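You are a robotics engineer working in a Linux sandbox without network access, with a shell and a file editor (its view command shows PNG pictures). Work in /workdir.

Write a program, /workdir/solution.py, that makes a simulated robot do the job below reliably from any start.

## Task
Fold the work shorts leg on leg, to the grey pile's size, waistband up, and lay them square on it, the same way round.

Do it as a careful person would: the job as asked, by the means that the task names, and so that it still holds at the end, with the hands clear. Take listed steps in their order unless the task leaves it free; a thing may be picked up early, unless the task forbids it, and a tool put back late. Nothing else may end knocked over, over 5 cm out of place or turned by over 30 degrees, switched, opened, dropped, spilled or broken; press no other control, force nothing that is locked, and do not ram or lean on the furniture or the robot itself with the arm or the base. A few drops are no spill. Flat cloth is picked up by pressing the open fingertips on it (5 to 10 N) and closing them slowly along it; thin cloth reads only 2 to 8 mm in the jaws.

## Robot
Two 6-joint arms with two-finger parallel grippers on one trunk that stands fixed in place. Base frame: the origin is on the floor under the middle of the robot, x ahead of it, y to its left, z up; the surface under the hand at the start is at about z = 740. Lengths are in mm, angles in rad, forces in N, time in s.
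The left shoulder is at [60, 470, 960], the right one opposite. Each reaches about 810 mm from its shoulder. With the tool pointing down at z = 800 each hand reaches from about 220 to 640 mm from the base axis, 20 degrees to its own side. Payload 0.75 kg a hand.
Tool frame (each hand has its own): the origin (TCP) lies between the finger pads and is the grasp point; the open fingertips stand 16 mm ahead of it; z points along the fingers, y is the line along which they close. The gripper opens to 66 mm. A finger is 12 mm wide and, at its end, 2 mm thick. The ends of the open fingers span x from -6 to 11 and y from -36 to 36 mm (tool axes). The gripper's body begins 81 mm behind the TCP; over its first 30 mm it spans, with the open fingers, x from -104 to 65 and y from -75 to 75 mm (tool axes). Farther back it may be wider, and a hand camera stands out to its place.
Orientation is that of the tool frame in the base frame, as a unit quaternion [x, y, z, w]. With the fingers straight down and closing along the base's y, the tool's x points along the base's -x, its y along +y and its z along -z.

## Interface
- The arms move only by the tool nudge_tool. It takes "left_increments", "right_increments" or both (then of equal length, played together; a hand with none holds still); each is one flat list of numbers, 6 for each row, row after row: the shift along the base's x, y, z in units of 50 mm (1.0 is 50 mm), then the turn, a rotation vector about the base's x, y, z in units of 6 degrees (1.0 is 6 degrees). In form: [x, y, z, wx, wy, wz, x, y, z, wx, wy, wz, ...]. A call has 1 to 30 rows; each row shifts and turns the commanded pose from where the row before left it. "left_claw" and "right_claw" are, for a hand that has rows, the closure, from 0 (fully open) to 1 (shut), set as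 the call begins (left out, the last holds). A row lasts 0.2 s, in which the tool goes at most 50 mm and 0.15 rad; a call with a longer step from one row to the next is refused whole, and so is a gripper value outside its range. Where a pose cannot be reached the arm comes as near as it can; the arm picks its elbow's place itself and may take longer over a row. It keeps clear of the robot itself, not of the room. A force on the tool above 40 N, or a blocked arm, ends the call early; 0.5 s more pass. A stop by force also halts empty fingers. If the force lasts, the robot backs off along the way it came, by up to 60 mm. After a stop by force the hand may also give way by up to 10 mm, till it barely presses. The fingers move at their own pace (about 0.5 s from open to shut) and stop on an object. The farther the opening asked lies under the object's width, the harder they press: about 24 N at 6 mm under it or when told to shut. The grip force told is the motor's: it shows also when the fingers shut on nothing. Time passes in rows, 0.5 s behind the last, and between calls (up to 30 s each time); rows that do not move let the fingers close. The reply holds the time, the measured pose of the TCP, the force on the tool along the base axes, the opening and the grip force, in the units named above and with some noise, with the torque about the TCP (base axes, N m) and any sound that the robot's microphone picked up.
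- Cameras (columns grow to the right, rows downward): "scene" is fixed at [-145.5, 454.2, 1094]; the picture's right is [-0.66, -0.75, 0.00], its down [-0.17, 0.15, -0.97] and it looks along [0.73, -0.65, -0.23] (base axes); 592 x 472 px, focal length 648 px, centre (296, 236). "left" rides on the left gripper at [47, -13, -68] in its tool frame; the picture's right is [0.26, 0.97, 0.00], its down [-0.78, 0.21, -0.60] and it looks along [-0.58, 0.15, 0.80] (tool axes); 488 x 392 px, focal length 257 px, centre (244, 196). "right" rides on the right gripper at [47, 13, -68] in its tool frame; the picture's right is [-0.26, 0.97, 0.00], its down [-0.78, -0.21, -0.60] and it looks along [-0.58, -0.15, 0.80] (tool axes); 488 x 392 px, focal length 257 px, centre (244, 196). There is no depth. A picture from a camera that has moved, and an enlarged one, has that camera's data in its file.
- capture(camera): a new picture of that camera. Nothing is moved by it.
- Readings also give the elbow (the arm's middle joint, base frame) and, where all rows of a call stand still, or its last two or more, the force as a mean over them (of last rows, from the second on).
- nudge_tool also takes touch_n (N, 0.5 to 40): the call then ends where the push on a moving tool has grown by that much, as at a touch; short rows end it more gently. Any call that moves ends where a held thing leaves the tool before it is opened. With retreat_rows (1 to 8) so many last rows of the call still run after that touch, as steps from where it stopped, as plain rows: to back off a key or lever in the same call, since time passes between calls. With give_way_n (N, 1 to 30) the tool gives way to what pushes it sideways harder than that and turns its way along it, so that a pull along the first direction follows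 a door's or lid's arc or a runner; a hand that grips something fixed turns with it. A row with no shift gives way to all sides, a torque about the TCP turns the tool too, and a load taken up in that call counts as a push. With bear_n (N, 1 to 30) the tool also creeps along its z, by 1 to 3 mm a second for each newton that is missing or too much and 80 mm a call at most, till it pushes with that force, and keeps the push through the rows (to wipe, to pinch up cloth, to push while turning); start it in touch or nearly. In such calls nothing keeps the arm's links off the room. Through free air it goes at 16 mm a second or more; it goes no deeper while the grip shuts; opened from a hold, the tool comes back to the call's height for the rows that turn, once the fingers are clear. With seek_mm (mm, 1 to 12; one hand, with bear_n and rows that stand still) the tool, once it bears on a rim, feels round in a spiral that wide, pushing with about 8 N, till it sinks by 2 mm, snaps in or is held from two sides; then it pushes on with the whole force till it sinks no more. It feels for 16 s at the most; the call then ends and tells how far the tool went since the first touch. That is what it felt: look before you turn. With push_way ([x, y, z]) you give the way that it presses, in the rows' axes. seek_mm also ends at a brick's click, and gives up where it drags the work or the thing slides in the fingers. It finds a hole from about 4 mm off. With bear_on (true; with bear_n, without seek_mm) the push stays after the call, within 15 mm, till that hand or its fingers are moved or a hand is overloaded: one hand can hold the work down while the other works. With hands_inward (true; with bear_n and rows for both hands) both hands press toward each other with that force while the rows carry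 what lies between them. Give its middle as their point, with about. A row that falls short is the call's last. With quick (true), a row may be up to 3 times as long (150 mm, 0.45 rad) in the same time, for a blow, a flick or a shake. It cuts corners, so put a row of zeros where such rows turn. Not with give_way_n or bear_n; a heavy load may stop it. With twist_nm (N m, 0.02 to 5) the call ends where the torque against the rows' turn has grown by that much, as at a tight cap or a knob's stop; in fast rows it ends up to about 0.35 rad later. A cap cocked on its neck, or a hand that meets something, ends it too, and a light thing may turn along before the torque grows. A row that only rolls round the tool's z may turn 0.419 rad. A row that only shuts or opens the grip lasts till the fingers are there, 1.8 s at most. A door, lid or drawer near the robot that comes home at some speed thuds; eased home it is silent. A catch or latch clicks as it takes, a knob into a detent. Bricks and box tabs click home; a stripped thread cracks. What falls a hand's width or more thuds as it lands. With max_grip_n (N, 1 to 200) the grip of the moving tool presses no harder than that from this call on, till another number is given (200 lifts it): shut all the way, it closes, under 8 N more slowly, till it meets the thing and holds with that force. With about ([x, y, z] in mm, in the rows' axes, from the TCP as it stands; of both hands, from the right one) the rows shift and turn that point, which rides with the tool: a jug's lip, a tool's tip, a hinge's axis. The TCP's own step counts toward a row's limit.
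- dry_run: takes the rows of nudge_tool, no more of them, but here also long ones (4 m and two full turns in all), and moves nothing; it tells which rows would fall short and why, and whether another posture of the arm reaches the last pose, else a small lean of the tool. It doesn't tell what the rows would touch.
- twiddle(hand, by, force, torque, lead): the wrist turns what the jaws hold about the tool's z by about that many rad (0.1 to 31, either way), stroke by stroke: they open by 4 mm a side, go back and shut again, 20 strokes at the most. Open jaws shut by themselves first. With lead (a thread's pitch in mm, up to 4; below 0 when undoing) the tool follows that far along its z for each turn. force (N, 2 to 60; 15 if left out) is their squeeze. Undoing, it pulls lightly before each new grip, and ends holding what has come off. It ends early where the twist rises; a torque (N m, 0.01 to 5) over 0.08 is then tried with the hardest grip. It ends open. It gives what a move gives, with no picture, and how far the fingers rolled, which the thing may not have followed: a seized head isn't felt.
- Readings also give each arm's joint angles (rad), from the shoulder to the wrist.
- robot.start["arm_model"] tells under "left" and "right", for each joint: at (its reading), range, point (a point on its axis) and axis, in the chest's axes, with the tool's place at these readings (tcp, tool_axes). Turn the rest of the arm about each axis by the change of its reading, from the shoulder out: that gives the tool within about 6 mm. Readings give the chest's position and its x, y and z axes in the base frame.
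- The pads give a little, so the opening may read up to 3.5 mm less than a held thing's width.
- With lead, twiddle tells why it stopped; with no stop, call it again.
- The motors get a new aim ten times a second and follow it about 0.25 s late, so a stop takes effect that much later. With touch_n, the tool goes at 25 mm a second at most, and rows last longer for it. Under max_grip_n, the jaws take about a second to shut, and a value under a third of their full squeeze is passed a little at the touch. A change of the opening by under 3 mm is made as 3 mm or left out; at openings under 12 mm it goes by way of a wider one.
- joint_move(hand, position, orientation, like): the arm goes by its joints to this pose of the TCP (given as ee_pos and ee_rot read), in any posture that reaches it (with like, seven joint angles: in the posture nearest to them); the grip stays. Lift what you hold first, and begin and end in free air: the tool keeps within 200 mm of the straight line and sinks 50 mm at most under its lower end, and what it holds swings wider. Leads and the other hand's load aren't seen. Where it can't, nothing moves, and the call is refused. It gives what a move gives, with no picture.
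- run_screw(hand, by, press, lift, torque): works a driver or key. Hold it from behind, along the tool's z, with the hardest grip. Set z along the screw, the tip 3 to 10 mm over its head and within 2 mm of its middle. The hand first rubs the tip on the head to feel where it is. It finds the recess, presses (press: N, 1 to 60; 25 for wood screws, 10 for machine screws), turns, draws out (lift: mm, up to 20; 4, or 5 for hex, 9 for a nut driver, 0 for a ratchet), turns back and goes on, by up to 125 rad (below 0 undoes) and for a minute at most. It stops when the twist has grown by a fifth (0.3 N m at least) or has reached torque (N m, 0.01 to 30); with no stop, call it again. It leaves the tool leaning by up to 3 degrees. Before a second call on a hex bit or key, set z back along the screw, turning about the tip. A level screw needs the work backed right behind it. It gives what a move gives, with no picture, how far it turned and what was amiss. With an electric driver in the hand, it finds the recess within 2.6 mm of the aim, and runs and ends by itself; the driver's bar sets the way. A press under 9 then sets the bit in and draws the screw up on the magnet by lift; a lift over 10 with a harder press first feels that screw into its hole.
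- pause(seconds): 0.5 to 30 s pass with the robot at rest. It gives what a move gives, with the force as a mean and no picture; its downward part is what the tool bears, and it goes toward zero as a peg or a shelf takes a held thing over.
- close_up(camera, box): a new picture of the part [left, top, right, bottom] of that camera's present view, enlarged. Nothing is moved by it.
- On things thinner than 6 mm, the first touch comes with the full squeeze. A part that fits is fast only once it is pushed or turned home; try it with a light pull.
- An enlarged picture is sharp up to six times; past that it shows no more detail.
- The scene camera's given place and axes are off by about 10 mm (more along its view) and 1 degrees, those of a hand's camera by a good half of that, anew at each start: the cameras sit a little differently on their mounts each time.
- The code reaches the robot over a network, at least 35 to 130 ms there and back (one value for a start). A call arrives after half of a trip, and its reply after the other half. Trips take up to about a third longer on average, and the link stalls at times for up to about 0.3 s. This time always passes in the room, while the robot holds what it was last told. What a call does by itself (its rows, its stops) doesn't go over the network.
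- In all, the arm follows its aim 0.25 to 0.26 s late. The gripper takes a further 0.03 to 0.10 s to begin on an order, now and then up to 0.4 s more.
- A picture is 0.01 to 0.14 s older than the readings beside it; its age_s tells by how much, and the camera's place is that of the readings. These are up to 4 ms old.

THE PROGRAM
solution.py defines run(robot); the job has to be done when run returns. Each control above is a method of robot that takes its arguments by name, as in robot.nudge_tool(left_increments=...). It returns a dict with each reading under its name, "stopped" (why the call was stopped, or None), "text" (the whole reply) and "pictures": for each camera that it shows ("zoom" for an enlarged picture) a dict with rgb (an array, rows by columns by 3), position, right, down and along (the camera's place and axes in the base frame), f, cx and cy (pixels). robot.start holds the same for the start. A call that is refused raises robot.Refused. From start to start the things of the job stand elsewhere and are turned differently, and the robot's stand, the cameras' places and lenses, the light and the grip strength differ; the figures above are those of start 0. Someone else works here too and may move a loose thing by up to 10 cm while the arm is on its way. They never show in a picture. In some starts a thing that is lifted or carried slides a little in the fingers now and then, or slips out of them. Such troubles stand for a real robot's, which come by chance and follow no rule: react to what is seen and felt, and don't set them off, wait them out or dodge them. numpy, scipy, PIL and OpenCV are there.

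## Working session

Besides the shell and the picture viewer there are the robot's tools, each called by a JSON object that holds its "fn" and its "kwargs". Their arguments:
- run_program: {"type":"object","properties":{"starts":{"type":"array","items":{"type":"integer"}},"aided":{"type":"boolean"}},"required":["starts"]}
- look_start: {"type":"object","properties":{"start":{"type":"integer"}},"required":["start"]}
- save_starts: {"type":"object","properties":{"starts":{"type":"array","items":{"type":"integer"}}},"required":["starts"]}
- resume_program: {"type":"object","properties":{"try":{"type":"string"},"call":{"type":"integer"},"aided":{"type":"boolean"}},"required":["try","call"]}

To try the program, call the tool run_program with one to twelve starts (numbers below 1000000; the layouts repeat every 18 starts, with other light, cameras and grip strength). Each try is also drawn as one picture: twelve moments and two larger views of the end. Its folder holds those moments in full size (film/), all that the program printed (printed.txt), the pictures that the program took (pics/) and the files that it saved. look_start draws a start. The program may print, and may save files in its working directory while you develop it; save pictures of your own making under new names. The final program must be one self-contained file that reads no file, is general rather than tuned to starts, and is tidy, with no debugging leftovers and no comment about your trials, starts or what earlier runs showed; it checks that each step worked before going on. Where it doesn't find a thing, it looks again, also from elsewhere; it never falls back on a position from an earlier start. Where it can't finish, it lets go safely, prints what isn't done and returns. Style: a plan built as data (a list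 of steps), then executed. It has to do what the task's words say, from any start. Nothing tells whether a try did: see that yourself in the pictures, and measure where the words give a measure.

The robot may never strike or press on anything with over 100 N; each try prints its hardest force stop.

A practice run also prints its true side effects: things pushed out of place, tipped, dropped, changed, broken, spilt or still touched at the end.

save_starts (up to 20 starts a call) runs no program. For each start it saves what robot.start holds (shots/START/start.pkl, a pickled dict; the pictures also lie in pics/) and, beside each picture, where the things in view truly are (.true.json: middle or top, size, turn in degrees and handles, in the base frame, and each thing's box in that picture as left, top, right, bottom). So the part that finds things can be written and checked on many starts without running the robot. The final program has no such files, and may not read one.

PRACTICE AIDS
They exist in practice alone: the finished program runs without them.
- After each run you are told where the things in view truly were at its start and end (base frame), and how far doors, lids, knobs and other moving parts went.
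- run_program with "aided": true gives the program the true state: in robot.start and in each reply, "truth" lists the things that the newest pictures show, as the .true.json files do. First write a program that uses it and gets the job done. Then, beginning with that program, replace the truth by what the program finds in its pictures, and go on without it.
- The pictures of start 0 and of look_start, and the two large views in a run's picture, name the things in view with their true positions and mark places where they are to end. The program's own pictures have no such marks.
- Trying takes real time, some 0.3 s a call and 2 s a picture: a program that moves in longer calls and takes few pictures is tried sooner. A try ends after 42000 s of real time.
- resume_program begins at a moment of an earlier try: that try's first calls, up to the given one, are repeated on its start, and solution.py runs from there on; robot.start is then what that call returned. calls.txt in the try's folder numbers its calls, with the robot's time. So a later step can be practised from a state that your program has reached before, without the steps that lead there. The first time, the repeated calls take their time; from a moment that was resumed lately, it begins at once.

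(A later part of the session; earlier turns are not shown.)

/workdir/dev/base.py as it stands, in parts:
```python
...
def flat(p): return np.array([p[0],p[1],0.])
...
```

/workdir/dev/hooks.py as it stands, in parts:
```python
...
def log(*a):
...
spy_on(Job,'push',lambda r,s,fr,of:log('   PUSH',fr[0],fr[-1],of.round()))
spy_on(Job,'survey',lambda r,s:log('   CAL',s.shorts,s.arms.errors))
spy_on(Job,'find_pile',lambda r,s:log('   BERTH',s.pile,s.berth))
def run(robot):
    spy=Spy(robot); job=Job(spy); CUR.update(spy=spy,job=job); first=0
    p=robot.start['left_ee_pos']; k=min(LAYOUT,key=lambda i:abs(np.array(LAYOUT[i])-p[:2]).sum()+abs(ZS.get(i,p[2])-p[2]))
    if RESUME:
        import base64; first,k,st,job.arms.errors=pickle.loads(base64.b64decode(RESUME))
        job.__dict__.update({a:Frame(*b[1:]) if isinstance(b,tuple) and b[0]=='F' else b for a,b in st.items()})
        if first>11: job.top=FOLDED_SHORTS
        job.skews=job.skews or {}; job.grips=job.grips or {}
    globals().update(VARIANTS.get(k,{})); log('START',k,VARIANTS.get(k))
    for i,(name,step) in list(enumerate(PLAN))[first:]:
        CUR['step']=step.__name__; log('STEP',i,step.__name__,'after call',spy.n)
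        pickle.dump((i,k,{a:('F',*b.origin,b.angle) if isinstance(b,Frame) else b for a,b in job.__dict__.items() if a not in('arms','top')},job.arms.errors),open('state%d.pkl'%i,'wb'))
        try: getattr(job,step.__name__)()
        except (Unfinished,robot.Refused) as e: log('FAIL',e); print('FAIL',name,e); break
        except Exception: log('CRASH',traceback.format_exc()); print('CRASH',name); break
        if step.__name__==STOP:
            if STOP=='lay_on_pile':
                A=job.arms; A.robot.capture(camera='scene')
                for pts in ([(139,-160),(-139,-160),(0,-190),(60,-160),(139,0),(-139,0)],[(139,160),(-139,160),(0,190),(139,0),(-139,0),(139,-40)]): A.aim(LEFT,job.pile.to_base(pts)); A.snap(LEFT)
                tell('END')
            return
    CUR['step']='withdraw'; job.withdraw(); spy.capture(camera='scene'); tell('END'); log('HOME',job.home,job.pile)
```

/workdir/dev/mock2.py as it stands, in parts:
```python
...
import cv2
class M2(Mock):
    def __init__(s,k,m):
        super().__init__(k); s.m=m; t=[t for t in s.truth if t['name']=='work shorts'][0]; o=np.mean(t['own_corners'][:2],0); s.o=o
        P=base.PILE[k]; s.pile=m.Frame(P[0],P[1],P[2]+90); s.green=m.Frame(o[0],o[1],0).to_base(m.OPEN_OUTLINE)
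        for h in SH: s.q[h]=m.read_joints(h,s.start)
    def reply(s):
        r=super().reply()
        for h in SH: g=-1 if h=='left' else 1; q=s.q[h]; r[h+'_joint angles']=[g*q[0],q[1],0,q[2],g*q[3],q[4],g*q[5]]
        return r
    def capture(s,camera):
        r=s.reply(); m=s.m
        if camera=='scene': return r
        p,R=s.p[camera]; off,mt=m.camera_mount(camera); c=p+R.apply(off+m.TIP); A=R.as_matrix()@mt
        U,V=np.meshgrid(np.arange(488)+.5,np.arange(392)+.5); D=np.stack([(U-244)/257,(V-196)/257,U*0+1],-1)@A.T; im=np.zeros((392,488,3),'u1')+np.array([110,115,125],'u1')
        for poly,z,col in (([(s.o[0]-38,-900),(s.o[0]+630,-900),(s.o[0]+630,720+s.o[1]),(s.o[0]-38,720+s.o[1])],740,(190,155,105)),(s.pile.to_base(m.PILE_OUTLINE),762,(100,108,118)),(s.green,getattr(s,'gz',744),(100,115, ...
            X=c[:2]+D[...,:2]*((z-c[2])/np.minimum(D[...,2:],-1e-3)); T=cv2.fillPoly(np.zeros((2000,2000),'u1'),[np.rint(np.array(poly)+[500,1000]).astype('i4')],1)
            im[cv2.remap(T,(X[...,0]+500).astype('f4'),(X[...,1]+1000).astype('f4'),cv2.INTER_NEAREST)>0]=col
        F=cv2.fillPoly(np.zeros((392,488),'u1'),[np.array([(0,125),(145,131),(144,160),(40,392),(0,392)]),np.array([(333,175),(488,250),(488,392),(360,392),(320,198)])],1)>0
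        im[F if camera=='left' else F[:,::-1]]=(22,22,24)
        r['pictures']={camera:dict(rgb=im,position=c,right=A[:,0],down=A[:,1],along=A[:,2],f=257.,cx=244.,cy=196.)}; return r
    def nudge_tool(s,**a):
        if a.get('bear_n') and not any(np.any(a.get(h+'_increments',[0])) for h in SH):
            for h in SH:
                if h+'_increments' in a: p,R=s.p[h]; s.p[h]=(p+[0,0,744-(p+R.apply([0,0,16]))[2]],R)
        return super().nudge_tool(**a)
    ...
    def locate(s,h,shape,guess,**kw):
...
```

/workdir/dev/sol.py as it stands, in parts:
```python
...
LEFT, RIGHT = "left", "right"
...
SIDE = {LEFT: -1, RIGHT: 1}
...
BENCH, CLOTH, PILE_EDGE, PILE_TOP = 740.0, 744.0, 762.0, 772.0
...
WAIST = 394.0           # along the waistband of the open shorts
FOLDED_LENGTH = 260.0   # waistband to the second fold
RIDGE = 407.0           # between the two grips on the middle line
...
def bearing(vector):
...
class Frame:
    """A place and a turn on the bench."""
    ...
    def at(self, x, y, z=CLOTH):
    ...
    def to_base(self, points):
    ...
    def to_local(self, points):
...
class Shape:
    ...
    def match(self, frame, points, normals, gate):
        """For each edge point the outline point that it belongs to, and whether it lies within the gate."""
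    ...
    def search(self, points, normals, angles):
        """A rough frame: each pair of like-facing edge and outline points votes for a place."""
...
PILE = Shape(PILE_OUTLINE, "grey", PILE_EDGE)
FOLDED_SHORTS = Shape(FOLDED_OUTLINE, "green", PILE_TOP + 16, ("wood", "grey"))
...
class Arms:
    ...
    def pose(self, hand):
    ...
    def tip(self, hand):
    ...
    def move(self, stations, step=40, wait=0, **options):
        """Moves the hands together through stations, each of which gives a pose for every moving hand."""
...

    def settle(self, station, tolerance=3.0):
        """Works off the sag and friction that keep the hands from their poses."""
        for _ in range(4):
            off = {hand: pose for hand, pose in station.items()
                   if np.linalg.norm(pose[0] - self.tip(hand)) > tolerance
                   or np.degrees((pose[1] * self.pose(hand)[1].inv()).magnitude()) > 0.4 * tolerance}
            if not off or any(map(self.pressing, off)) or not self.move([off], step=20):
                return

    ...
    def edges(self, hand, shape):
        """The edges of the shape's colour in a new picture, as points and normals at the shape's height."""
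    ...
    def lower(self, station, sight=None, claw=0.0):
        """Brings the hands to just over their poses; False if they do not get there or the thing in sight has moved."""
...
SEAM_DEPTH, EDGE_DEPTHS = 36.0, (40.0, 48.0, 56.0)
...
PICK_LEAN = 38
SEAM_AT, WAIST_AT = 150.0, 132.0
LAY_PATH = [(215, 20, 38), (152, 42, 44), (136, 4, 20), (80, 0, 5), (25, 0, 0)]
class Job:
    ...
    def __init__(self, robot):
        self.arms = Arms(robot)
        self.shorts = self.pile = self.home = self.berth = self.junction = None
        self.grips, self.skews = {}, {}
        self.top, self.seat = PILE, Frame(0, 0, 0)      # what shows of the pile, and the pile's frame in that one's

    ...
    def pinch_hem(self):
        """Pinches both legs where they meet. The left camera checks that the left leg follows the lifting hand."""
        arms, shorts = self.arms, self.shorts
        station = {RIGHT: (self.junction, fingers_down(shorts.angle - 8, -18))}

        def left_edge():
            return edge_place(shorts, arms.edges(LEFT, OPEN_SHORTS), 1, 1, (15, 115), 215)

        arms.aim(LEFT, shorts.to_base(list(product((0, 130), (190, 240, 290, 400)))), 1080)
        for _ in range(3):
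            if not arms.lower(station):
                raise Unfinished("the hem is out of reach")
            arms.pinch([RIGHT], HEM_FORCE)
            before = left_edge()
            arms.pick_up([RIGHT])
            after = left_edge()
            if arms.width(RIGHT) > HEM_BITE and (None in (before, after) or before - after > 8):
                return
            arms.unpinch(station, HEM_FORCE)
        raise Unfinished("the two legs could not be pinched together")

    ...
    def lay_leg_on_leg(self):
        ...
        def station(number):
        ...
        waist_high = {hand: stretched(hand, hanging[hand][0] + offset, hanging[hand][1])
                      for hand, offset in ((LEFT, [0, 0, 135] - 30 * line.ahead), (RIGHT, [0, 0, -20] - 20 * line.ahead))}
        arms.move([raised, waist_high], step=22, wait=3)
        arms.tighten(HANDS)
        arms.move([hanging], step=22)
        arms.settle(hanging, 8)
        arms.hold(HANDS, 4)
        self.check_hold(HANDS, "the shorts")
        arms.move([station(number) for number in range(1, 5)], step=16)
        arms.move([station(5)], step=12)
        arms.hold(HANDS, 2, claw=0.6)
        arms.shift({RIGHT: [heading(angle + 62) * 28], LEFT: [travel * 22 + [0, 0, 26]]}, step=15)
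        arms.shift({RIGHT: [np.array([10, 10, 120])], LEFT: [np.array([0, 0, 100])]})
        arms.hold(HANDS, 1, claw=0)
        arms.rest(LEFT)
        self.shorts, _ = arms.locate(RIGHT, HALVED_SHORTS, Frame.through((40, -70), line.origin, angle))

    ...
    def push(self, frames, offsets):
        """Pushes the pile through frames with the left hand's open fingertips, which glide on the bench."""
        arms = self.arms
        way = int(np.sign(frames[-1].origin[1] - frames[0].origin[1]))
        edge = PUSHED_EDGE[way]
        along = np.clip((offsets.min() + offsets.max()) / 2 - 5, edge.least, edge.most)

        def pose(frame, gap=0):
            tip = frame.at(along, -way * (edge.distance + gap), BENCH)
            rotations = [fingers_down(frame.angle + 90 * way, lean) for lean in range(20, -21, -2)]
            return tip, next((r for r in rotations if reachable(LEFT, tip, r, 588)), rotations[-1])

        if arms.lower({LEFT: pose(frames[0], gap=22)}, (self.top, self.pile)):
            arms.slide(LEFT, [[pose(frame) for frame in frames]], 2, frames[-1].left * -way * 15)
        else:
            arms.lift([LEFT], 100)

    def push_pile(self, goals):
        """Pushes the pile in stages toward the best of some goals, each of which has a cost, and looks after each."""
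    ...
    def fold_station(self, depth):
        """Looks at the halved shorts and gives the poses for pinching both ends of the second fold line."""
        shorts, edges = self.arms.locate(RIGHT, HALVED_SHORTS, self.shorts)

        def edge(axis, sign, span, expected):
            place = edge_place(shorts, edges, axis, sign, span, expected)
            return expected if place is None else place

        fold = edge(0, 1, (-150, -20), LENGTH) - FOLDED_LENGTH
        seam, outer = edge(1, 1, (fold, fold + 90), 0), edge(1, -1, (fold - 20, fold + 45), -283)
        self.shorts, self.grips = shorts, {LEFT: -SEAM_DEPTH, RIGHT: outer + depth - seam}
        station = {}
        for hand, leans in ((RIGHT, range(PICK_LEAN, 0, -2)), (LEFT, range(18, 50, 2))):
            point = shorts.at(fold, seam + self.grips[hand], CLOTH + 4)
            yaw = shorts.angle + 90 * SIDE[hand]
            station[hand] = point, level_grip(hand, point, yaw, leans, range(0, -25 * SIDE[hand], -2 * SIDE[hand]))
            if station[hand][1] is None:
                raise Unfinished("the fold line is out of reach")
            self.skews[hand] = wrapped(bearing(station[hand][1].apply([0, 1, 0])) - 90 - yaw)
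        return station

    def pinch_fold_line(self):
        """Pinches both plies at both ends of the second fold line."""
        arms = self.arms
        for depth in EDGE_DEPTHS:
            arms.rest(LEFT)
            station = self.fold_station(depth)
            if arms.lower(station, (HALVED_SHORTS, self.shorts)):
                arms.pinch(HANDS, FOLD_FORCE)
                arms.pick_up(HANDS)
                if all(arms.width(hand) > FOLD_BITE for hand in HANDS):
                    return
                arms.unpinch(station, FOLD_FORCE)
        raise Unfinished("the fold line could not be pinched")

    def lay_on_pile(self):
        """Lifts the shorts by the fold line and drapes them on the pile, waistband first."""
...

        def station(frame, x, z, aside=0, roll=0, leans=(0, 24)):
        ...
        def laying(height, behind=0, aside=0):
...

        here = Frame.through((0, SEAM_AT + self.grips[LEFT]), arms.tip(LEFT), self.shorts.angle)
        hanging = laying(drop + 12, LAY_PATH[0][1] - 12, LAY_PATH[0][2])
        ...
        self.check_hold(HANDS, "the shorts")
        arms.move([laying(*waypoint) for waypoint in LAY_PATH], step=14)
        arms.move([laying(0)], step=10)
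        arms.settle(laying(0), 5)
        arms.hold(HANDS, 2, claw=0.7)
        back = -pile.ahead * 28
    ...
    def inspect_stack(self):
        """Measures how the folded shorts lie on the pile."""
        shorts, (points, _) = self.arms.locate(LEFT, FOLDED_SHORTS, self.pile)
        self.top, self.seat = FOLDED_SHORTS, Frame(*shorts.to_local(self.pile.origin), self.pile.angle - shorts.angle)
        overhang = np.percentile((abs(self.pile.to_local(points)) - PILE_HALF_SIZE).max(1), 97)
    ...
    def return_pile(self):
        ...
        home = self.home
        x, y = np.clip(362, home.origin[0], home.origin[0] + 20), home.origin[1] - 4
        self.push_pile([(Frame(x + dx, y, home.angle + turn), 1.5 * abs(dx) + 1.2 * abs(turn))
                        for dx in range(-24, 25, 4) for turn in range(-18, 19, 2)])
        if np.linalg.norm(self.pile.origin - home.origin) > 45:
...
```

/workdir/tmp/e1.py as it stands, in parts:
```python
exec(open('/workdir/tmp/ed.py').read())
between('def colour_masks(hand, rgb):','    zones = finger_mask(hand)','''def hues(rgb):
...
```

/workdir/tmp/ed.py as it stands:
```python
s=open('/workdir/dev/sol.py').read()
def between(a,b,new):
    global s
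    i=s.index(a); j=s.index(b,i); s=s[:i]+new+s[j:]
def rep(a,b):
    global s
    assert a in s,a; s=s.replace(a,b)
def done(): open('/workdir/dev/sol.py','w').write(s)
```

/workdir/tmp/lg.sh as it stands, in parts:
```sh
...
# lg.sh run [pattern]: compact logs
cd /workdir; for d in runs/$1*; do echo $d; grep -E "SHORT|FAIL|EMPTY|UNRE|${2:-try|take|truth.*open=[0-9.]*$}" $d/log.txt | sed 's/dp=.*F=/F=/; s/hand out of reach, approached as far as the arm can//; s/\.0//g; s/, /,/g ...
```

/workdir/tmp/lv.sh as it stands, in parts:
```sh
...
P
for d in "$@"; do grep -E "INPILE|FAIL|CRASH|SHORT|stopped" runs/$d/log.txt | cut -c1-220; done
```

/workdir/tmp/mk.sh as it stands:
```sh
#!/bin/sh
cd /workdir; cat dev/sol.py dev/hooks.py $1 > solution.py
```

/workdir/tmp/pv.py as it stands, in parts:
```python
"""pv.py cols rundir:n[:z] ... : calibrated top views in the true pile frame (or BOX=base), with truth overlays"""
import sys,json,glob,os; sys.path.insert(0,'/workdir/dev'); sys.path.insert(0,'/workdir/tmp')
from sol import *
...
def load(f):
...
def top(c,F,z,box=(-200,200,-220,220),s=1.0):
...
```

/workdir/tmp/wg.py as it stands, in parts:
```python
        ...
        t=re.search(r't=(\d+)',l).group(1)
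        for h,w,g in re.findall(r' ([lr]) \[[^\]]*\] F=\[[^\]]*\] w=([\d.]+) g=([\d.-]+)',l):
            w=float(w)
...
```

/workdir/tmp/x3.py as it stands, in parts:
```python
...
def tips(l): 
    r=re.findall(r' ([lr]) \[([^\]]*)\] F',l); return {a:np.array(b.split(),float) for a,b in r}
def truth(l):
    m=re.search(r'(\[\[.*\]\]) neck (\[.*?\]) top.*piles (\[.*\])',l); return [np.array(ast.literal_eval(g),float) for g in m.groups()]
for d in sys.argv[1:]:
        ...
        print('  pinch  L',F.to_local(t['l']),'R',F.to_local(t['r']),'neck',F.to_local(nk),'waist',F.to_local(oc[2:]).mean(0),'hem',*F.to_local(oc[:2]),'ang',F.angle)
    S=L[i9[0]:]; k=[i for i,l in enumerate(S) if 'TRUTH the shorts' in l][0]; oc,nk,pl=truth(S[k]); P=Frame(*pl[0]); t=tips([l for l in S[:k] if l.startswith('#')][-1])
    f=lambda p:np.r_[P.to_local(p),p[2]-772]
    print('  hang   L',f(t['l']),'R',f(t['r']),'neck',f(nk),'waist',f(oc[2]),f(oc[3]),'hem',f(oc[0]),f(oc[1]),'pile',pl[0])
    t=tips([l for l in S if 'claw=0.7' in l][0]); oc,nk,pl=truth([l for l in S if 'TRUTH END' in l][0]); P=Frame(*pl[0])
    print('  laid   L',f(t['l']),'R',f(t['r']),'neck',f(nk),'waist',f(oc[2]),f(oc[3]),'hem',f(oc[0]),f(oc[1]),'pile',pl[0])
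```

```bash
cd /workdir; cat > tmp/x4.py <<'E'
"""x4.py RUNDIR...: second fold statistics"""
import sys,re,ast; sys.path.insert(0,'/workdir/tmp')
from pv import *
np.set_printoptions(precision=0,suppress=True,linewidth=250)
def tips(l): 
    r=re.findall(r' ([lr]) \[([^\]]*)\] F',l); return {a:np.array(b.split(),float) for a,b in r}
def truth(l):
    m=re.search(r'(\[\[.*\]\]) neck (\[.*?\]) top.*piles (\[.*\])',l); return [np.array(ast.literal_eval(g),float) for g in m.groups()]
def sect(L,name):
    i=[i for i,l in enumerate(L) if l.startswith('STEP') and name in l]
    if not i: return None
    j=[j for j,l in enumerate(L) if j>i[0] and l.startswith('STEP')]; return L[i[0]:j[0] if j else None]
rows=[]
print('run           | flat(rel. left grip,ridge): neck hem | hang neck hem | final neck hem | pile fr: Ltip Rtip neck waistout hemT hemU | ridge ang, pile est err | w | ext x- x+ y- y+')
for d in sys.argv[1:]:
    d=d.replace('runs/',''); L=open('runs/'+d+'/log.txt').read().split('\n')
    S=sect(L,'pinch_fold_line'); S2=sect(L,'lay_on_pile')
    if not S2 or not any('TRUTH END' in l for l in S2): continue
    oc,nk,pl=truth([l for l in S if 'TRUTH' in l][-1]); w={a:np.array(b.split(),float) for a,b in re.findall(r' ([lr]) want \[([^\]]*)\]',[l for l in S if 'settled' in l][-1])}
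    def rel(t,oc,nk):
        F=Frame(*t['l'][:2],bearing(t['l']-t['r'])-90); return F.to_local(nk),F.to_local(oc[0]),F
    n0,h0,_=rel(w,oc,nk); span0=np.linalg.norm(w['l']-w['r'])
    k=[i for i,l in enumerate(S2) if 'TRUTH the shorts' in l][0]; oc,nk,pl=truth(S2[k]); n1,h1,_=rel(tips([l for l in S2[:k] if l.startswith('#')][-1]),oc,nk)
    line=[l for l in S2 if 'claw=0.7' in l][0]; t=tips(line); E=[l for l in S2 if 'TRUTH END' in l][0]; oc,nk,pl=truth(E); P=Frame(*pl[0]); n2,h2,F=rel(t,oc,nk)
    cs=np.array(ast.literal_eval(re.search(r'corners (\[\[.*?\]\])',[l for l in S2 if 'INPILE END' in l][0]).group(1)))
    allp=np.r_[cs,P.to_local(oc)]
    ws=re.findall(r'w=([\d.]+)',S2[k-1] if S2[k-1].startswith('#') else '')
    print('%-13s|'%d,n0,h0,'| %4.0f %4.0f | %4.0f %4.0f |'%(n1[1]-n0[1],h1[1]-h0[1],n2[1]-n0[1],h2[1]-h0[1]),P.to_local(t['l']),P.to_local(t['r']),P.to_local(nk),P.to_local(oc[2:]).mean(0),P.to_local(oc[0]),'| %.1f'%(F.angle-P.angle),'%.0f'%span0,ws,'|',allp[:,0].min().round(),allp[:,0].max().round(),allp[:,1].min().round(),allp[:,1].max().round())
    rows.append([*n0,*h0,n1[1]-n0[1],h1[1]-h0[1],n2[1]-n0[1],h2[1]-h0[1],*P.to_local(t['l']),*P.to_local(nk),*P.to_local(oc[2:]).mean(0),*P.to_local(oc[0]),F.angle-P.angle])
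R=np.array(rows); np.set_printoptions(precision=1); print('n0x n0y h0x h0y | hang n h | fin n h | Lx Ly | neck xy | waist xy | hem xy | ang'); print(R.mean(0)); print(R.std(0))
E
python3 tmp/x4.py runs/040_* runs/042_*
```

```text
run           | flat(rel. left grip,ridge): neck hem | hang neck hem | final neck hem | pile fr: Ltip Rtip neck waistout hemT hemU | ridge ang, pile est err | w | ext x- x+ y- y+
040_start54  | [186.  69.] [-179. -278.] |  -13   29 |   -9   -6 | [-97. 130.] [-97. -75.] [ 91. 190.] [136.  21.] [  64. -154.] | 0.0 197 ['6.6', '5.9'] | -124.0 157.0 -154.0 203.0
040_start55  | [227.  40.] [-166. -274.] |    6   22 |    2  -11 | [-101.  122.] [-99. -78.] [115. 166.] [119. -26.] [  49. -161.] | 0.6 198 ['6.2', '7.0'] | -139.0 124.0 -161.0 166.0
040_start56  | [237.  45.] [-157. -264.] |    6   26 |  -13  -16 | [-98. 125.] [-98. -76.] [125. 157.] [134. -25.] [  40. -155.] | -0.0 190 ['6.3', '6.1'] | -128.0 143.0 -155.0 160.0
040_start59  | [229.  51.] [-163. -283.] |   19   19 |  -20  -23 | [-97. 134.] [-97. -64.] [120. 165.] [130. -28.] [   6. -172.] | -0.1 185 ['7.1', '6.4'] | -147.0 131.0 -172.0 165.0
040_start60  | [219.  42.] [-186. -275.] |    7   24 |  -36  -38 | [-97. 149.] [-92. -74.] [129. 161.] [135. -33.] [  37. -161.] | 1.3 189 ['6.0', '5.6'] | -138.0 140.0 -161.0 161.0
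040_start62  | [228.  42.] [-160. -272.] |   22   20 |   -1  -10 | [-95. 123.] [-88. -78.] [125. 171.] [133. -17.] [  61. -154.] | 2.0 189 ['7.0', '7.3'] | -131.0 134.0 -154.0 171.0
040_start63  | [213.  63.] [-173. -260.] |    7   33 |   61   37 | [-96. 126.] [-97. -61.] [ 43. 249.] [92. 78.] [ 10. -98.] | -0.4 183 ['7.0', '8.8'] | -175.0 119.0 -98.0 252.0
040_start66  | [235.  39.] [-156. -272.] |   18   20 |   -8   -6 | [-96. 127.] [-102.  -62.] [120. 152.] [108. -36.] [  13. -154.] | -1.7 183 ['6.7', '6.0'] | -150.0 121.0 -154.0 170.0
040_start69  | [235.  27.] [-152. -283.] |   24   23 |   13   -3 | [-105.  126.] [-107.  -67.] [112. 164.] [115. -30.] [  34. -161.] | -0.6 189 ['6.7', '6.7'] | -147.0 125.0 -161.0 164.0
042_start101 | [250.  52.] [-205. -262.] |    1    2 |   -1  -13 | [-89. 118.] [-92. -71.] [120. 165.] [129. -19.] [  53. -159.] | -1.0 185 ['6.4', '7.4'] | -140.0 130.0 -159.0 172.0
042_start103 | [246.  51.] [-208. -266.] |   -5   12 |  -22  -23 | [-84. 116.] [-90. -77.] [141. 139.] [133. -45.] [  50. -176.] | -1.5 188 ['8.4', '6.2'] | -139.0 141.0 -176.0 156.0
042_start106 | [266.  46.] [-196. -260.] |    9   13 |   -7  -24 | [-94. 123.] [-96. -71.] [136. 159.] [142. -23.] [  23. -162.] | -0.5 189 ['6.1', '6.5'] | -141.0 149.0 -162.0 169.0
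042_start90  | [251.  40.] [-209. -267.] |   -8    2 |  -19  -17 | [-95. 123.] [-93. -78.] [142. 146.] [136. -36.] [  46. -160.] | 0.6 198 ['6.5', '7.7'] | -137.0 141.0 -160.0 161.0
042_start94  | [252.  59.] [-197. -260.] |   -4   11 |  -39  -25 | [-92. 121.] [-85. -80.] [136. 149.] [134. -39.] [  52. -159.] | 2.1 199 ['6.6', '6.2'] | -145.0 137.0 -159.0 160.0
042_start97  | [254.  52.] [-210. -256.] |    1   13 |  -15  -23 | [-88. 118.] [-92. -66.] [132. 151.] [135. -34.] [  44. -163.] | -1.3 184 ['5.9', '6.2'] | -124.0 138.0 -163.0 159.0
042_start99  | [259.  54.] [-202. -256.] |   14   22 |   11  -12 | [-93. 121.] [-94. -68.] [124. 184.] [140.  -8.] [  27. -148.] | -0.3 185 ['6.7', '5.9'] | -138.0 142.0 -148.0 184.0
n0x n0y h0x h0y | hang n h | fin n h | Lx Ly | neck xy | waist xy | hem xy | ang
[ 236.7   48.2 -182.4 -267.8    6.5   18.2   -6.5  -13.4  -94.8  125.1  119.5  166.7  128.3  -18.7   38.  -156.1   -0. ]
[19.3 10.  20.8  8.7 10.5  8.7 22.4 15.7  4.8  7.6 23.1 24.7 13.  29.1 17.3 16.5  1.1]
```

```bash
cd /workdir; awk '/^STEP 8/,/^STEP 9/' runs/042_start103/log.txt | cut -c1-250; for s in 90 94 97 99 101 103 106; do echo == $s; grep -m1 TRUTH runs/042_start$s/log.txt | sed 's/.*piles//' ; awk '/^STEP 12/,/^HOME/' runs/042_start$s/log.txt | grep -E "PUSH|LOCATED|TRUTH|SIGHT|HOME|stopped" | sed 's/TRUTH.*piles//' | cut -c1-200; done
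```

```text
STEP 8 fetch_pile after call 102
#103 t=153 j  r [ 329.5 -400.2  995.4] F=[2. 1. 2.] w=66.1 g=0.0 
#104 t=154 j  l [ 296.5  476.6 1038.2] F=[-2. -2. -2.] w=65.8 g=0.0 
   fit grey 628 (349,492,0.5) 0.6
#106 t=156 j  l [335.6 493.2 989.3] F=[-3.  0. -1.] w=65.8 g=0.1 
   fit grey 1228 (348,492,0.6) 0.96
   LOCATED grey (348,492,0.6) guess (348,490,0.4)
   TRUTH  [[433, -401, 750], [429, -389, 742], [756, -53, 741], [785, -78, 760]] neck [687.0, 90.0, 764.0] top 771.0 open 0.49 piles [(336.0, 491.0, 2.0), (329.0, 496.0, -1.0)]
#108 t=158 j  l [326.9 674.5 846.1] F=[1. 1. 1.] w=65.8 g=0.0 
   SIGHT fetch_pile True 280 0.99 0.42
#110 t=160 n left_claw=0.0 l [329.3 675.2 788. ] F=[-0.  1.  1.] w=65.8 g=0.2 
#111 t=160 n  l [328.7 675.2 751.7] F=[0. 0. 1.] w=65.8 g=0.1 
   settled l want [328.1 675.1 752. ] err [ 0.5  0.1 -0.3] [ 0.  -0.2 -0.4]
   lowered True
#112 t=163 n bear_n=2 l [328.3 674.6 743.7] F=[0. 0. 1.] w=65.8 g=0.0 roll=0.1 M=-0.07 
#113 t=168 n bear_n=2 l [320.  473.1 744.3] F=[1. 2. 0.] w=65.8 g=0.0 roll=0.2 M=0.08 
#114 t=169 n  l [312.6 488.2 851.6] F=[ 0.  0. -2.] w=65.8 g=0.0 
   PUSH (348,492,-0.4) (363,312,8.1) [-25. -21. -16. -12.  -7.]
#115 t=173 j  l [ 357.2  311.9 1033.1] F=[-1. -0. -2.] w=65.8 g=0.0 
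   fit grey 536 (357,319,10.5) 0.6
   LOCATED grey (357,319,10.5) guess (363,312,8.1)
   TRUTH  [[433, -401, 750], [429, -389, 742], [756, -53, 741], [785, -78, 760]] neck [687.0, 90.0, 764.0] top 771.0 open 0.49 piles [(348.0, 319.0, 12.0), (343.0, 319.0, 10.0)]
#117 t=176 j  l [326.2 499.  846.3] F=[-0.  0.  0.] w=65.8 g=0.1 
   SIGHT fetch_pile True 106 0.99 0.99
#119 t=177 n left_claw=0.0 l [325.8 499.4 788.5] F=[0. 0. 2.] w=65.8 g=0.0 
#120 t=178 n  l [325.4 499.6 752.6] F=[ 1. -0.  1.] w=65.8 g=0.1 
   settled l want [326.3 499.5 752. ] err [-0.9  0.1  0.6] [ 0.2 -0.2  0.1]
   lowered True
#121 t=181 n bear_n=2 l [325.2 499.2 747. ] F=[1. 0. 2.] w=65.8 g=0.1 roll=0.3 M=-0.05 
#122 t=183 n bear_n=2 l [342.4 412.1 744.8] F=[-1. -2.  1.] w=65.8 g=0.2 roll=-0.3 M=0.14 stopped in row 12 (left hand): the force on the tool passed its limit at 40 N (the readings are from after the stop); the commanded pose is now the measured one
#123 t=186 n bear_n=2 l [366.2 302.1 745.2] F=[-3.  2. -0.] w=65.8 g=0.0 roll=-0.7 M=0.10 
#124 t=188 n bear_n=2 l [369.9 293.9 747.2] F=[-2.  4.  1.] w=65.8 g=0.0 roll=0.0 M=0.05 
#125 t=190 n  l [365.7 305.  854.4] F=[-0.  0. -2.] w=65.8 g=0.0 
   PUSH (357,319,9.5) (389,134,7.0) [-12.  -8.  -4.   0.   5.   9.  13.  17.  21.]
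#126 t=192 j  l [ 344.5  303.8 1004. ] F=[-3. -1. -1.] w=65.8 g=0.1 
   fit grey 811 (387,136,9.6) 0.72
   LOCATED grey (387,136,9.6) guess (389,134,7.0)
   TRUTH  [[433, -401, 750], [429, -389, 742], [756, -53, 741], [785, -78, 760]] neck [687.0, 90.0, 764.0] top 771.0 open 0.49 piles [(380.0, 138.0, 11.0), (378.0, 138.0, 9.0)]
STEP 9 pinch_fold_line after call 127
== 90
 [(407.0, 490.0, -2.0), (401.0, 496.0, -5.0)]
   SIGHT return_pile True 65 1.0 0.26
   PUSH (400,152,-2.7) (404,323,-0.7) [8. 6. 4. 2. 0.]
   LOCATED green (418,328,4.2) guess (404,323,-0.7)
    [(409.0, 320.0, 7.0), (403.0, 317.0, 5.0)]
   SIGHT return_pile True 62 0.94 0.32
   PUSH (408,324,-0.2) (408,494,-0.5) [ 5.  4.  2.  1. -1. -2. -4. -5. -6.]
   LOCATED green (428,490,4.3) guess (408,494,-0.5)
    [(420.0, 485.0, 6.0), (414.0, 483.0, 5.0)]
    [(420.0, 485.0, 6.0), (414.0, 483.0, 5.0)]
HOME (408,498,-2.5) (417,485,5.9)
== 94
 [(501.0, 531.0, 0.0), (495.0, 536.0, -2.0)]
   SIGHT return_pile True 25 0.88 0.88
   PUSH (429,188,-22.3) (479,359,-11.2) [28. 25. 21. 18. 15.]
   LOCATED green (487,371,-5.5) guess (479,359,-11.2)
    [(484.0, 373.0, -3.0), (484.0, 372.0, -4.0)]
   SIGHT return_pile True 31 0.9 0.77
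   PUSH (486,376,-8.9) (505,535,-4.6) [9. 9. 9. 9. 9. 9. 9. 9. 9.]
   LOCATED green (523,548,1.7) guess (505,535,-4.6)
    [(519.0, 548.0, 3.0), (519.0, 547.0, 3.0)]
    [(519.0, 548.0, 3.0), (519.0, 547.0, 3.0)]
HOME (505,539,-0.6) (521,553,4.3)
== 97
 [(415.0, 436.0, 6.0), (408.0, 441.0, 4.0)]
   SIGHT return_pile True 12 0.83 0.83
   PUSH (412,177,-13.0) (429,305,-1.9) [31. 30. 29. 29. 28.]
   LOCATED green (455,323,7.1) guess (429,305,-1.9)
    [(439.0, 324.0, 9.0), (438.0, 322.0, 8.0)]
   SIGHT return_pile True 74 0.82 0.72
   PUSH (446,323,2.3) (441,434,2.5) [-1. -0. -0.  0.  1.  1.  1.  2.  2.]
   LOCATED green (458,450,11.0) guess (441,434,2.5)
    [(445.0, 450.0, 11.0), (445.0, 448.0, 10.0)]
    [(445.0, 450.0, 11.0), (445.0, 448.0, 10.0)]
HOME (421,438,4.5) (449,450,12.2)
== 99
 [(382.0, 453.0, 2.0), (375.0, 458.0, -1.0)]
   SIGHT return_pile True 17 1.0 1.0
   PUSH (395,136,-0.9) (391,293,2.8) [15. 11.  8.  5.  2.]
   LOCATED green (401,322,15.5) guess (391,293,2.8)
    [(393.0, 308.0, 12.0), (394.0, 302.0, 12.0)]
   SIGHT return_pile True 3 1.0 0.0
   PUSH (400,306,6.0) (385,450,6.5) [-2. -1. -0.  1.  1.  2.  3.  4.  5.]
   LOCATED green (389,457,13.4) guess (385,450,6.5)
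    [(382.0, 446.0, 12.0), (383.0, 440.0, 12.0)]
    [(382.0, 446.0, 12.0), (383.0, 440.0, 12.0)]
HOME (385,454,0.5) (387,441,9.8)
== 101
 [(357.0, 505.0, 0.0), (351.0, 511.0, -2.0)]
   SIGHT return_pile True 0
   PUSH (382,136,2.1) (374,321,3.1) [3. 2. 2. 1. 1.]
   LOCATED green (378,321,10.6) guess (374,321,3.1)
    [(376.0, 316.0, 8.0), (378.0, 314.0, 9.0)]
   SIGHT return_pile True 12 0.67 0.33
   PUSH (375,312,3.1) (364,505,3.1) [ 3.  2.  1.  1. -0. -1. -2. -2. -3.]
   LOCATED green (375,506,11.4) guess (364,505,3.1)
    [(372.0, 497.0, 9.0), (374.0, 496.0, 9.0)]
    [(372.0, 497.0, 9.0), (374.0, 496.0, 9.0)]
HOME (364,509,-0.9) (372,498,9.9)
== 103
 [(336.0, 491.0, 2.0), (329.0, 496.0, -1.0)]
   SIGHT return_pile True 127 0.7 0.04
   PUSH (387,136,3.6) (375,312,4.1) [1. 1. 1. 1. 1.]
   LOCATED green (384,305,9.0) guess (375,312,4.1)
    [(367.0, 314.0, 12.0), (367.0, 312.0, 11.0)]
   SIGHT return_pile False 169 0.29 0.09
   PUSH (373,308,5.5) (362,488,0.6) [ -3.  -5.  -6.  -8.  -9. -11. -12. -14. -15.]
   LOCATED green (396,310,11.2) guess (362,488,0.6)
    [(367.0, 314.0, 12.0), (367.0, 312.0, 11.0)]
   SIGHT return_pile False 174 0.26 0.16
   PUSH (384,313,7.6) (362,488,6.6) [-0. -1. -1. -2. -2. -2. -3. -3. -4.]
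   LOCATED green (390,308,6.7) guess (362,488,6.6)
    [(367.0, 314.0, 12.0), (367.0, 312.0, 11.0)]
   SIGHT return_pile False 159 0.25 0.09
   PUSH (379,313,3.1) (366,488,4.6) [ 7.  6.  5.  4.  3.  2.  1. -0. -1.]
   LOCATED green (390,308,7.2) guess (366,488,4.6)
    [(367.0, 314.0, 12.0), (367.0, 312.0, 11.0)]
   SIGHT return_pile True 136 0.3 0.12
   PUSH (379,313,3.6) (366,488,4.6) [ 4.  3.  3.  2.  2.  1.  1.  0. -0.]
   LOCATED green (380,473,9.3) guess (366,488,4.6)
    [(359.0, 482.0, 12.0), (359.0, 480.0, 11.0)]
    [(359.0, 482.0, 12.0), (359.0, 480.0, 11.0)]
HOME (348,492,0.6) (369,477,11.7)
== 106
 [(422.0, 450.0, 3.0), (416.0, 455.0, 0.0)]
   SIGHT return_pile True 45 0.76 0.76
   PUSH (411,173,-9.0) (425,311,-2.7) [16. 16. 16. 15. 15.]
   LOCATED green (447,341,8.3) guess (425,311,-2.7)
    [(441.0, 338.0, 10.0), (437.0, 335.0, 9.0)]
   SIGHT return_pile True 47 0.89 0.79
   PUSH (443,339,3.2) (437,449,3.1) [ 4.  3.  2.  1. -0. -1. -2. -3. -4.]
   LOCATED green (433,448,2.4) guess (437,449,3.1)
    [(441.0, 458.0, 12.0), (438.0, 454.0, 11.0)]
    [(441.0, 458.0, 12.0), (438.0, 454.0, 11.0)]
HOME (425,453,1.1) (429,446,3.3)
```

```bash
cd /workdir; cat > tmp/e2.py <<'E'
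exec(open('/workdir/tmp/ed.py').read())
rep('product((0, 130), (190, 240, 290, 400))','product((20, 120, 260), (190, 240, 290, 380))')
rep('before - after > 8','before - after > 5')
rep('FOLDED_LENGTH = 260.0 ','FOLDED_LENGTH = 256.0 ')
rep('SEAM_AT, WAIST_AT = 150.0, 132.0','SEAM_AT, WAIST_AT, FOLD_SLANT = 147.0, 129.0, 1.8')
rep('''    def settle(self, station''','''    def follow(self, stations, step):
        """Moves through stations; if that is cut short, goes on with those that are still ahead."""
        if not self.move(stations, step):
            gaps = [sum(np.linalg.norm(pose[0] - self.tip(hand)) for hand, pose in station.items()) for station in stations]
            self.move(stations[np.argmin(gaps) + 1:] or stations[-1:], step)

    def settle(self, station''')
rep('arms.move([station(number) for number in range(1, 5)], step=16)','arms.follow([station(number) for number in range(1, 5)], step=16)')
rep('arms.move([laying(*waypoint) for waypoint in LAY_PATH], step=14)','arms.follow([laying(*waypoint) for waypoint in LAY_PATH], step=14)')
rep('''        self.shorts, self.grips = shorts, {LEFT: -SEAM_DEPTH, RIGHT: outer + depth - seam}
''','''        self.shorts, self.fold = shorts, Frame(*shorts.to_base([fold, seam]), shorts.angle + FOLD_SLANT)
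        self.grips = {LEFT: -SEAM_DEPTH, RIGHT: outer + depth - seam}
''')
rep('''            point = shorts.at(fold, seam + self.grips[hand], CLOTH + 4)
            yaw = shorts.angle + 90 * SIDE[hand]
''','''            point, yaw = self.fold.at(0, self.grips[hand], CLOTH + 4), self.fold.angle + 90 * SIDE[hand]
''')
rep('arms.tip(LEFT), self.shorts.angle)','arms.tip(LEFT), self.fold.angle)')
rep('self.berth = self.junction = None','self.berth = self.junction = self.fold = None')
rep('''        if arms.lower({LEFT: pose(frames[0], gap=22)}, (self.top, self.pile)):''','''        if arms.lower({LEFT: pose(frames[0], gap=22)}, (PILE, self.pile) if self.top is PILE else None):''')
rep('''        shorts, (points, _) = self.arms.locate(LEFT, FOLDED_SHORTS, self.pile)
''','''        shorts, edges = self.arms.locate(LEFT, FOLDED_SHORTS, self.pile)
        points = edges[0][FOLDED_SHORTS.match(shorts, *edges, 40)[1]]
''')
rep('''        x, y = np.clip(362, home.origin[0], home.origin[0] + 20), home.origin[1] - 4
        self.push_pile([(Frame(x + dx, y, home.angle + turn), 1.5 * abs(dx) + 1.2 * abs(turn))
                        for dx in range(-24, 25, 4) for turn in range(-18, 19, 2)])''','''        x, y = np.clip(362, home.origin[0] - 6, home.origin[0] + 18), home.origin[1] - 4
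        self.push_pile([(Frame(x + dx, y, home.angle + turn), 2 * abs(dx) + abs(turn))
                        for dx in range(-16, 17, 4) for turn in range(-18, 19, 2)])''')
done()
h=open('/workdir/dev/hooks.py').read()
h=h.replace("job.__dict__.items() if a not in('arms','top')},job.arms.errors)","job.__dict__.items() if a not in('arms','top')},(job.arms.errors,job.arms.tints))")
h=h.replace("first,k,st,job.arms.errors=pickle","first,k,st,(job.arms.errors,job.arms.tints)=pickle")
h=h.replace("log('   CAL',s.shorts,s.arms.errors)","log('   CAL',s.shorts,s.arms.errors,s.arms.tints)")
open('/workdir/dev/hooks.py','w').write(h)
E
python3 tmp/e2.py; tmp/mk.sh; time python3 dev/mock2.py 0 1 2 3 4 5 6 7 8 9 10 11 12 13 14 15 16 17
```

```text
start 0
  call 53: hands near 15 [529.5   6.9 864.8] [260.2  15.7 961.8]
  call 54: hands near 20 [529.7   6.7 834.9] [260.2  15.7 961.8]
  call 129: right table [ 569.7 -244.3  756.6] 737.0
  call 130: right table [ 569.7 -244.3  756.6] 737.0
  call 131: right table [ 569.7 -244.3  756.6] 737.0
  call 132: right table [ 569.7 -244.3  756.6] 737.0
  time 288 calls 171
   BERTH (407,489,-2.0) (402,152,0.0)
start 1Traceback (most recent call last):
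  File "/workdir/dev/mock2.py", line 34, in <module>
    print('start',k); r=M2(int(k),m)
                        ~~^^^^^^^^^^
  File "/workdir/dev/mock2.py", line 8, in __init__
    P=base.PILE[k]; s.pile=m.Frame(P[0],P[1],P[2]+90); s.green=m.Frame(o[0],o[1],0).to_base(m.OPEN_OUTLINE)
      ~~~~~~~~~^^^
KeyError: 1

real	0m5.257s
user	0m5.793s
sys	0m0.125s
```

```bash
cd /workdir; grep -n "PILE" dev/mock.py dev/base.py | head; sed -n 1,60p dev/mock.py | cut -c1-220; ls shots | head -30 | tr '\n' ' '
```

```text
dev/base.py:182:PILE={10:(370,494,-94),13:(336,491,-88),15:(427,501,-84),0:(407,490,-92),4:(501,531,-90),11:(357,505,-90),6:(335,610,-88),7:(415,436,-84),9:(382,453,-88),12:(374,437,-93),14:(398,431,-85),17:(422,536,-89)}
"""kinematics-only stand-in: python3 dev/mock.py start [start..]"""
import sys,pickle,json,importlib.util,numpy as np,os
from scipy.spatial.transform import Rotation as Rot
sys.path.insert(0,'/workdir/dev'); import base
from base import ik,SH,nearest
def body(h,p,R,w):
    s=-1 if h=='left' else 1
    P=[(x,y,z) for x in (-104,-60,-20,20,65) for y in (-75,-37,0,37,75) for z in (-81,-111) if x>-70 or abs(y)<40]
    P+=[(x,sg*(w/2+t*20),16-t*97) for x in (-6,11) for sg in (1,-1) for t in (0,.15,.3,.5,.75)]
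    P+=[(47+dx,13*s+dy,-68) for dx in (-15,22) for dy in (-22,22)]+[(x,y,z) for x in (-35,35) for y in (-30,30) for z in (-150,-200,-240)]
    return p+R.apply(P)
class Refused(Exception): pass
class Mock:
    Refused=Refused
    def __init__(s,k):
        s.start=pickle.load(open(f'/workdir/shots/{k}/start.pkl','rb')); s.t=0; s.n=0
        s.truth=json.load(open(f'/workdir/shots/{k}/pics/000_left.true.json'))['things']; s.truth+=[t for t in json.load(open('/workdir/shots/0/pics/000_left.true.json'))['things'] if t['name'] not in [u['name'] for u in
        s.p={h:(np.array(s.start[h+'_ee_pos']),Rot.from_quat(s.start[h+'_ee_rot'])) for h in SH}; s.w={h:66 for h in SH}; s.q={h:ik(h,*s.p[h])[0] for h in SH}
    def reply(s):
        r={'time':s.t,'stopped':None,'text':'','truth':s.truth,'pictures':s.start['pictures']}; s.n+=1
        for h in SH: r.update({h+'_ee_pos':list(s.p[h][0]),h+'_ee_rot':list(s.p[h][1].as_quat()),h+'_wrist_force':[0,0,8],h+'_width':s.w[h],h+'_gripper_force':0,h+'_moment':[0,0,0]})
        return r
    def check(s,hs,seen,jump=False):
        def say(k,*a):
            if k not in seen: seen.add(k); print(f'  call {s.n+1}:',k,*a)
        for h in hs:
            p,R=s.p[h]; r=ik(h,p,R)
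            if r is None or r[1]>598: say(h+' out of reach',p); continue
            q=nearest(r[0],s.q[h])
            if abs(q[4])<0.15: say(h+' wrist singular',p)
            if os.environ.get('Q'): s.qq=(h,p.round(),np.round(q,2).tolist())
            if q[1]>1.24 or q[1]<-1.8 or q[4]>2.18 or q[4]<-1.8 or abs(q[5])>3.02 or abs(q[3])>3.0 or q[2]>3.05: say(h+' joint limit',p,np.round(q,2).tolist())
            if not jump and np.abs(q-s.q[h]).max()>0.7: say(h+' joint jump',p,np.round(s.q[h],2).tolist(),np.round(q,2).tolist())
            s.q[h]=q; B=body(h,p,R,s.w[h])
            if ((B[:,0]<165)&(B[:,2]<838)&(abs(B[:,1])<600)).any(): say(h+' platform',p)
            if B[:,2].min()<738: say(h+' table',p,B[:,2].min().round())
        A,B=(body(h,*s.p[h],s.w[h]) for h in SH); d=np.linalg.norm(A[:,None]-B[None],axis=2).min()
        if d<28: say('hands near',round(d),s.p['left'][0],s.p['right'][0])
    def nudge_tool(s,**a):
        hs=[h for h in SH if h+'_increments' in a]; seen=set(); N=len(a[hs[0]+'_increments'])//6; assert 0<N<=30
        for h in hs:
            if a.get(h+'_claw') is not None: s.w[h]=max(5,66*(1-a[h+'_claw']))
        for i in range(N):
            for h in hs:
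                r=np.array(a[h+'_increments'][6*i:6*i+6]); p,R=s.p[h]; m=3 if a.get('quick') else 1
                assert np.linalg.norm(r[:3])<=m and np.linalg.norm(r[3:])*np.pi/30<=0.15*m,'row too long'
                s.p[h]=(p+r[:3]*50,Rot.from_rotvec(r[3:]*np.pi/30)*R)
            s.check(hs,seen)
        if os.environ.get('Q'): print(s.n+1,*s.qq)
        s.t+=0.2*N+0.6; return s.reply()
    def joint_move(s,hand,position,orientation,like=None):
        s.p[hand]=(np.array(position),Rot.from_quat(orientation)); g=-1 if hand=='left' else 1; s.q[hand]=np.array([g*like[0],like[1],like[3],g*like[4],like[5],g*like[6]]); s.check([hand],set(),True); s.t+=3; return s.re
    def capture(s,camera): return s.reply()
    def pause(s,seconds): s.t+=seconds; return s.reply()
if __name__=='__main__':
    os.chdir('/workdir/tmp')
    for k in sys.argv[1:]:
        sp=importlib.util.spec_from_file_location('sol','/workdir/solution.py'); m=importlib.util.module_from_spec(sp); sp.loader.exec_module(m); m.MOCK=True
        if os.path.exists('log.txt'): os.remove('log.txt')
        print('start',k); r=Mock(int(k)); m.run(r); print('  time',round(r.t),'calls',r.n)
0 1 10 11 12 13 14 15 16 17 2 3 4 5 5000 5001 5002 5003 5004 5005 5006 5007 5008 5009 5010 5011 5012 5013 5014 5015 
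```

```bash
cd /workdir; python3 - <<'E'
import json,glob
for k in range(18):
    P=set()
    for f in glob.glob(f'shots/{k}/pics/*.true.json'):
        for t in json.load(open(f))['things']:
            if t['name']=='folded shorts': P.add((*t['centre'],t['yaw']))
    print(k,sorted(P,key=lambda p:-p[2])[:1])
E
sed -i 's/P=base.PILE\[k\];/P=base.PILE.get(k) or EXTRA[k];/' dev/mock2.py; for k in 19 20 21 23 26 34 37 55 56 59 62 70 91 93; do for d in runs/0*_start$k; do [ -f $d/log.txt ] && echo $k $((k%18)) $(grep -m1 "piles \[(" $d/log.txt | sed 's/.*piles//'); done; done
```

```text
0 [(407.0, 490.0, 764.0, -92.0)]
1 []
2 []
3 []
4 [(501.0, 531.0, 764.0, -90.0)]
5 []
6 [(335.0, 610.0, 764.0, -88.0)]
7 [(415.0, 436.0, 764.0, -84.0)]
8 []
9 [(382.0, 453.0, 764.0, -88.0)]
10 []
11 [(357.0, 505.0, 764.0, -90.0)]
12 [(374.0, 437.0, 764.0, -93.0)]
13 [(336.0, 491.0, 764.0, -88.0)]
14 [(398.0, 431.0, 764.0, -85.0)]
15 [(427.0, 501.0, 764.0, -84.0)]
16 []
17 [(422.0, 536.0, 764.0, -89.0)]
19 1 [(393.0, 475.0, 3.0), (387.0, 480.0, 0.0)]
20 2 [(434.0, 474.0, 1.0), (428.0, 479.0, -2.0)]
21 3 [(353.0, 539.0, -4.0), (348.0, 545.0, -7.0)]
23 5 [(403.0, 530.0, 3.0), (396.0, 535.0, 1.0)]
26 8 [(341.0, 488.0, 3.0), (334.0, 493.0, 1.0)]
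34 16 [(422.0, 450.0, 3.0), (416.0, 455.0, 0.0)]
34 16
37 1 [(393.0, 475.0, 3.0), (387.0, 480.0, 0.0)]
55 1 [(393.0, 475.0, 3.0), (387.0, 480.0, 0.0)]
56 2 [(434.0, 474.0, 1.0), (428.0, 479.0, -2.0)]
59 5 [(403.0, 530.0, 3.0), (396.0, 535.0, 1.0)]
62 8 [(341.0, 487.0, 3.0), (334.0, 493.0, 1.0)]
70 16 [(422.0, 450.0, 3.0), (416.0, 455.0, 0.0)]
91 1 [(393.0, 475.0, 3.0), (387.0, 480.0, 0.0)]
93 3 [(353.0, 539.0, -4.0), (348.0, 545.0, -7.0)]
```

```bash
cd /workdir; sed -i 's/^class M2/EXTRA={1:(393,475,-87),2:(434,474,-89),3:(353,539,-94),5:(403,530,-87),8:(341,488,-87),16:(422,450,-87)}\nclass M2/' dev/mock2.py; time python3 dev/mock2.py 1 2 3 4 5 6 7 8 9 10 11 12 13 14 15 16 17 2>&1 | grep -v "right table"
```

```text
start 1
  call 53: hands near 15 [529.5   6.9 864.8] [260.2  15.7 961.8]
  call 54: hands near 20 [529.7   6.7 834.9] [260.2  15.7 961.8]
  time 288 calls 171
   BERTH (393,475,3.1) (399,147,2.0)
start 2
  call 53: hands near 15 [529.5   7.2 864.8] [260.2  15.7 961.8]
  call 54: hands near 20 [529.7   7.  834.9] [260.2  15.7 961.8]
  time 285 calls 169
   BERTH (434,473,1.1) (411,167,-6.0)
start 3
  time 293 calls 171
   BERTH (353,538,-4.0) (389,134,8.0)
start 4
  call 144: right platform [270.6 146.  811.8]
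  time 284 calls 169
   BERTH (501,531,0.0) (424,202,-18.0)
start 5
  time 285 calls 169
   BERTH (404,529,3.0) (402,152,0.0)
start 6
  time 323 calls 188
   BERTH (335,609,2.1) (389,134,8.0)
start 7
  time 284 calls 169
   BERTH (415,435,6.0) (411,167,-6.0)
start 8
  call 53: hands near 15 [529.5   6.9 864.8] [260.2  15.7 961.8]
  call 54: hands near 20 [529.7   6.7 834.9] [260.2  15.7 961.8]
  time 289 calls 171
   BERTH (341,487,3.1) (389,134,8.0)
start 9
  time 289 calls 171
   BERTH (382,452,2.1) (396,142,4.0)
start 10
  call 53: hands near 15 [529.5   6.9 864.8] [260.2  15.7 961.8]
  call 54: hands near 20 [529.7   6.7 834.9] [260.2  15.7 961.8]
  time 289 calls 171
   BERTH (370,493,-4.0) (389,134,8.0)
start 11
  call 53: hands near 15 [529.5   6.9 864.8] [260.2  15.7 961.8]
  call 54: hands near 20 [529.7   6.7 834.9] [260.2  15.7 961.8]
  time 289 calls 171
   BERTH (357,504,0.1) (389,134,8.0)
start 12
  call 51: hands near 27 [476.5 -19.6 865.6] [ 260.1   15.8 1005.7]
  time 285 calls 169
   BERTH (374,436,-3.0) (389,134,8.0)
start 13
  call 53: hands near 15 [529.5   6.9 864.8] [260.2  15.7 961.8]
  call 54: hands near 20 [529.7   6.7 834.9] [260.2  15.7 961.8]
  time 289 calls 171
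   BERTH (336,490,2.1) (389,134,8.0)
start 14
  time 287 calls 171
   BERTH (398,430,5.1) (402,152,0.0)
start 15
  call 53: hands near 15 [529.5   6.9 864.8] [260.2  15.7 961.8]
  call 54: hands near 20 [529.7   6.7 834.9] [260.2  15.7 961.8]
  time 288 calls 171
   BERTH (427,500,6.1) (413,173,-8.0)
start 16
  time 284 calls 169
   BERTH (422,449,3.0) (411,167,-6.0)
start 17
  time 285 calls 169
   BERTH (422,535,1.0) (405,157,-2.0)
real	1m17.868s
user	1m23.630s
sys	0m2.623s
```

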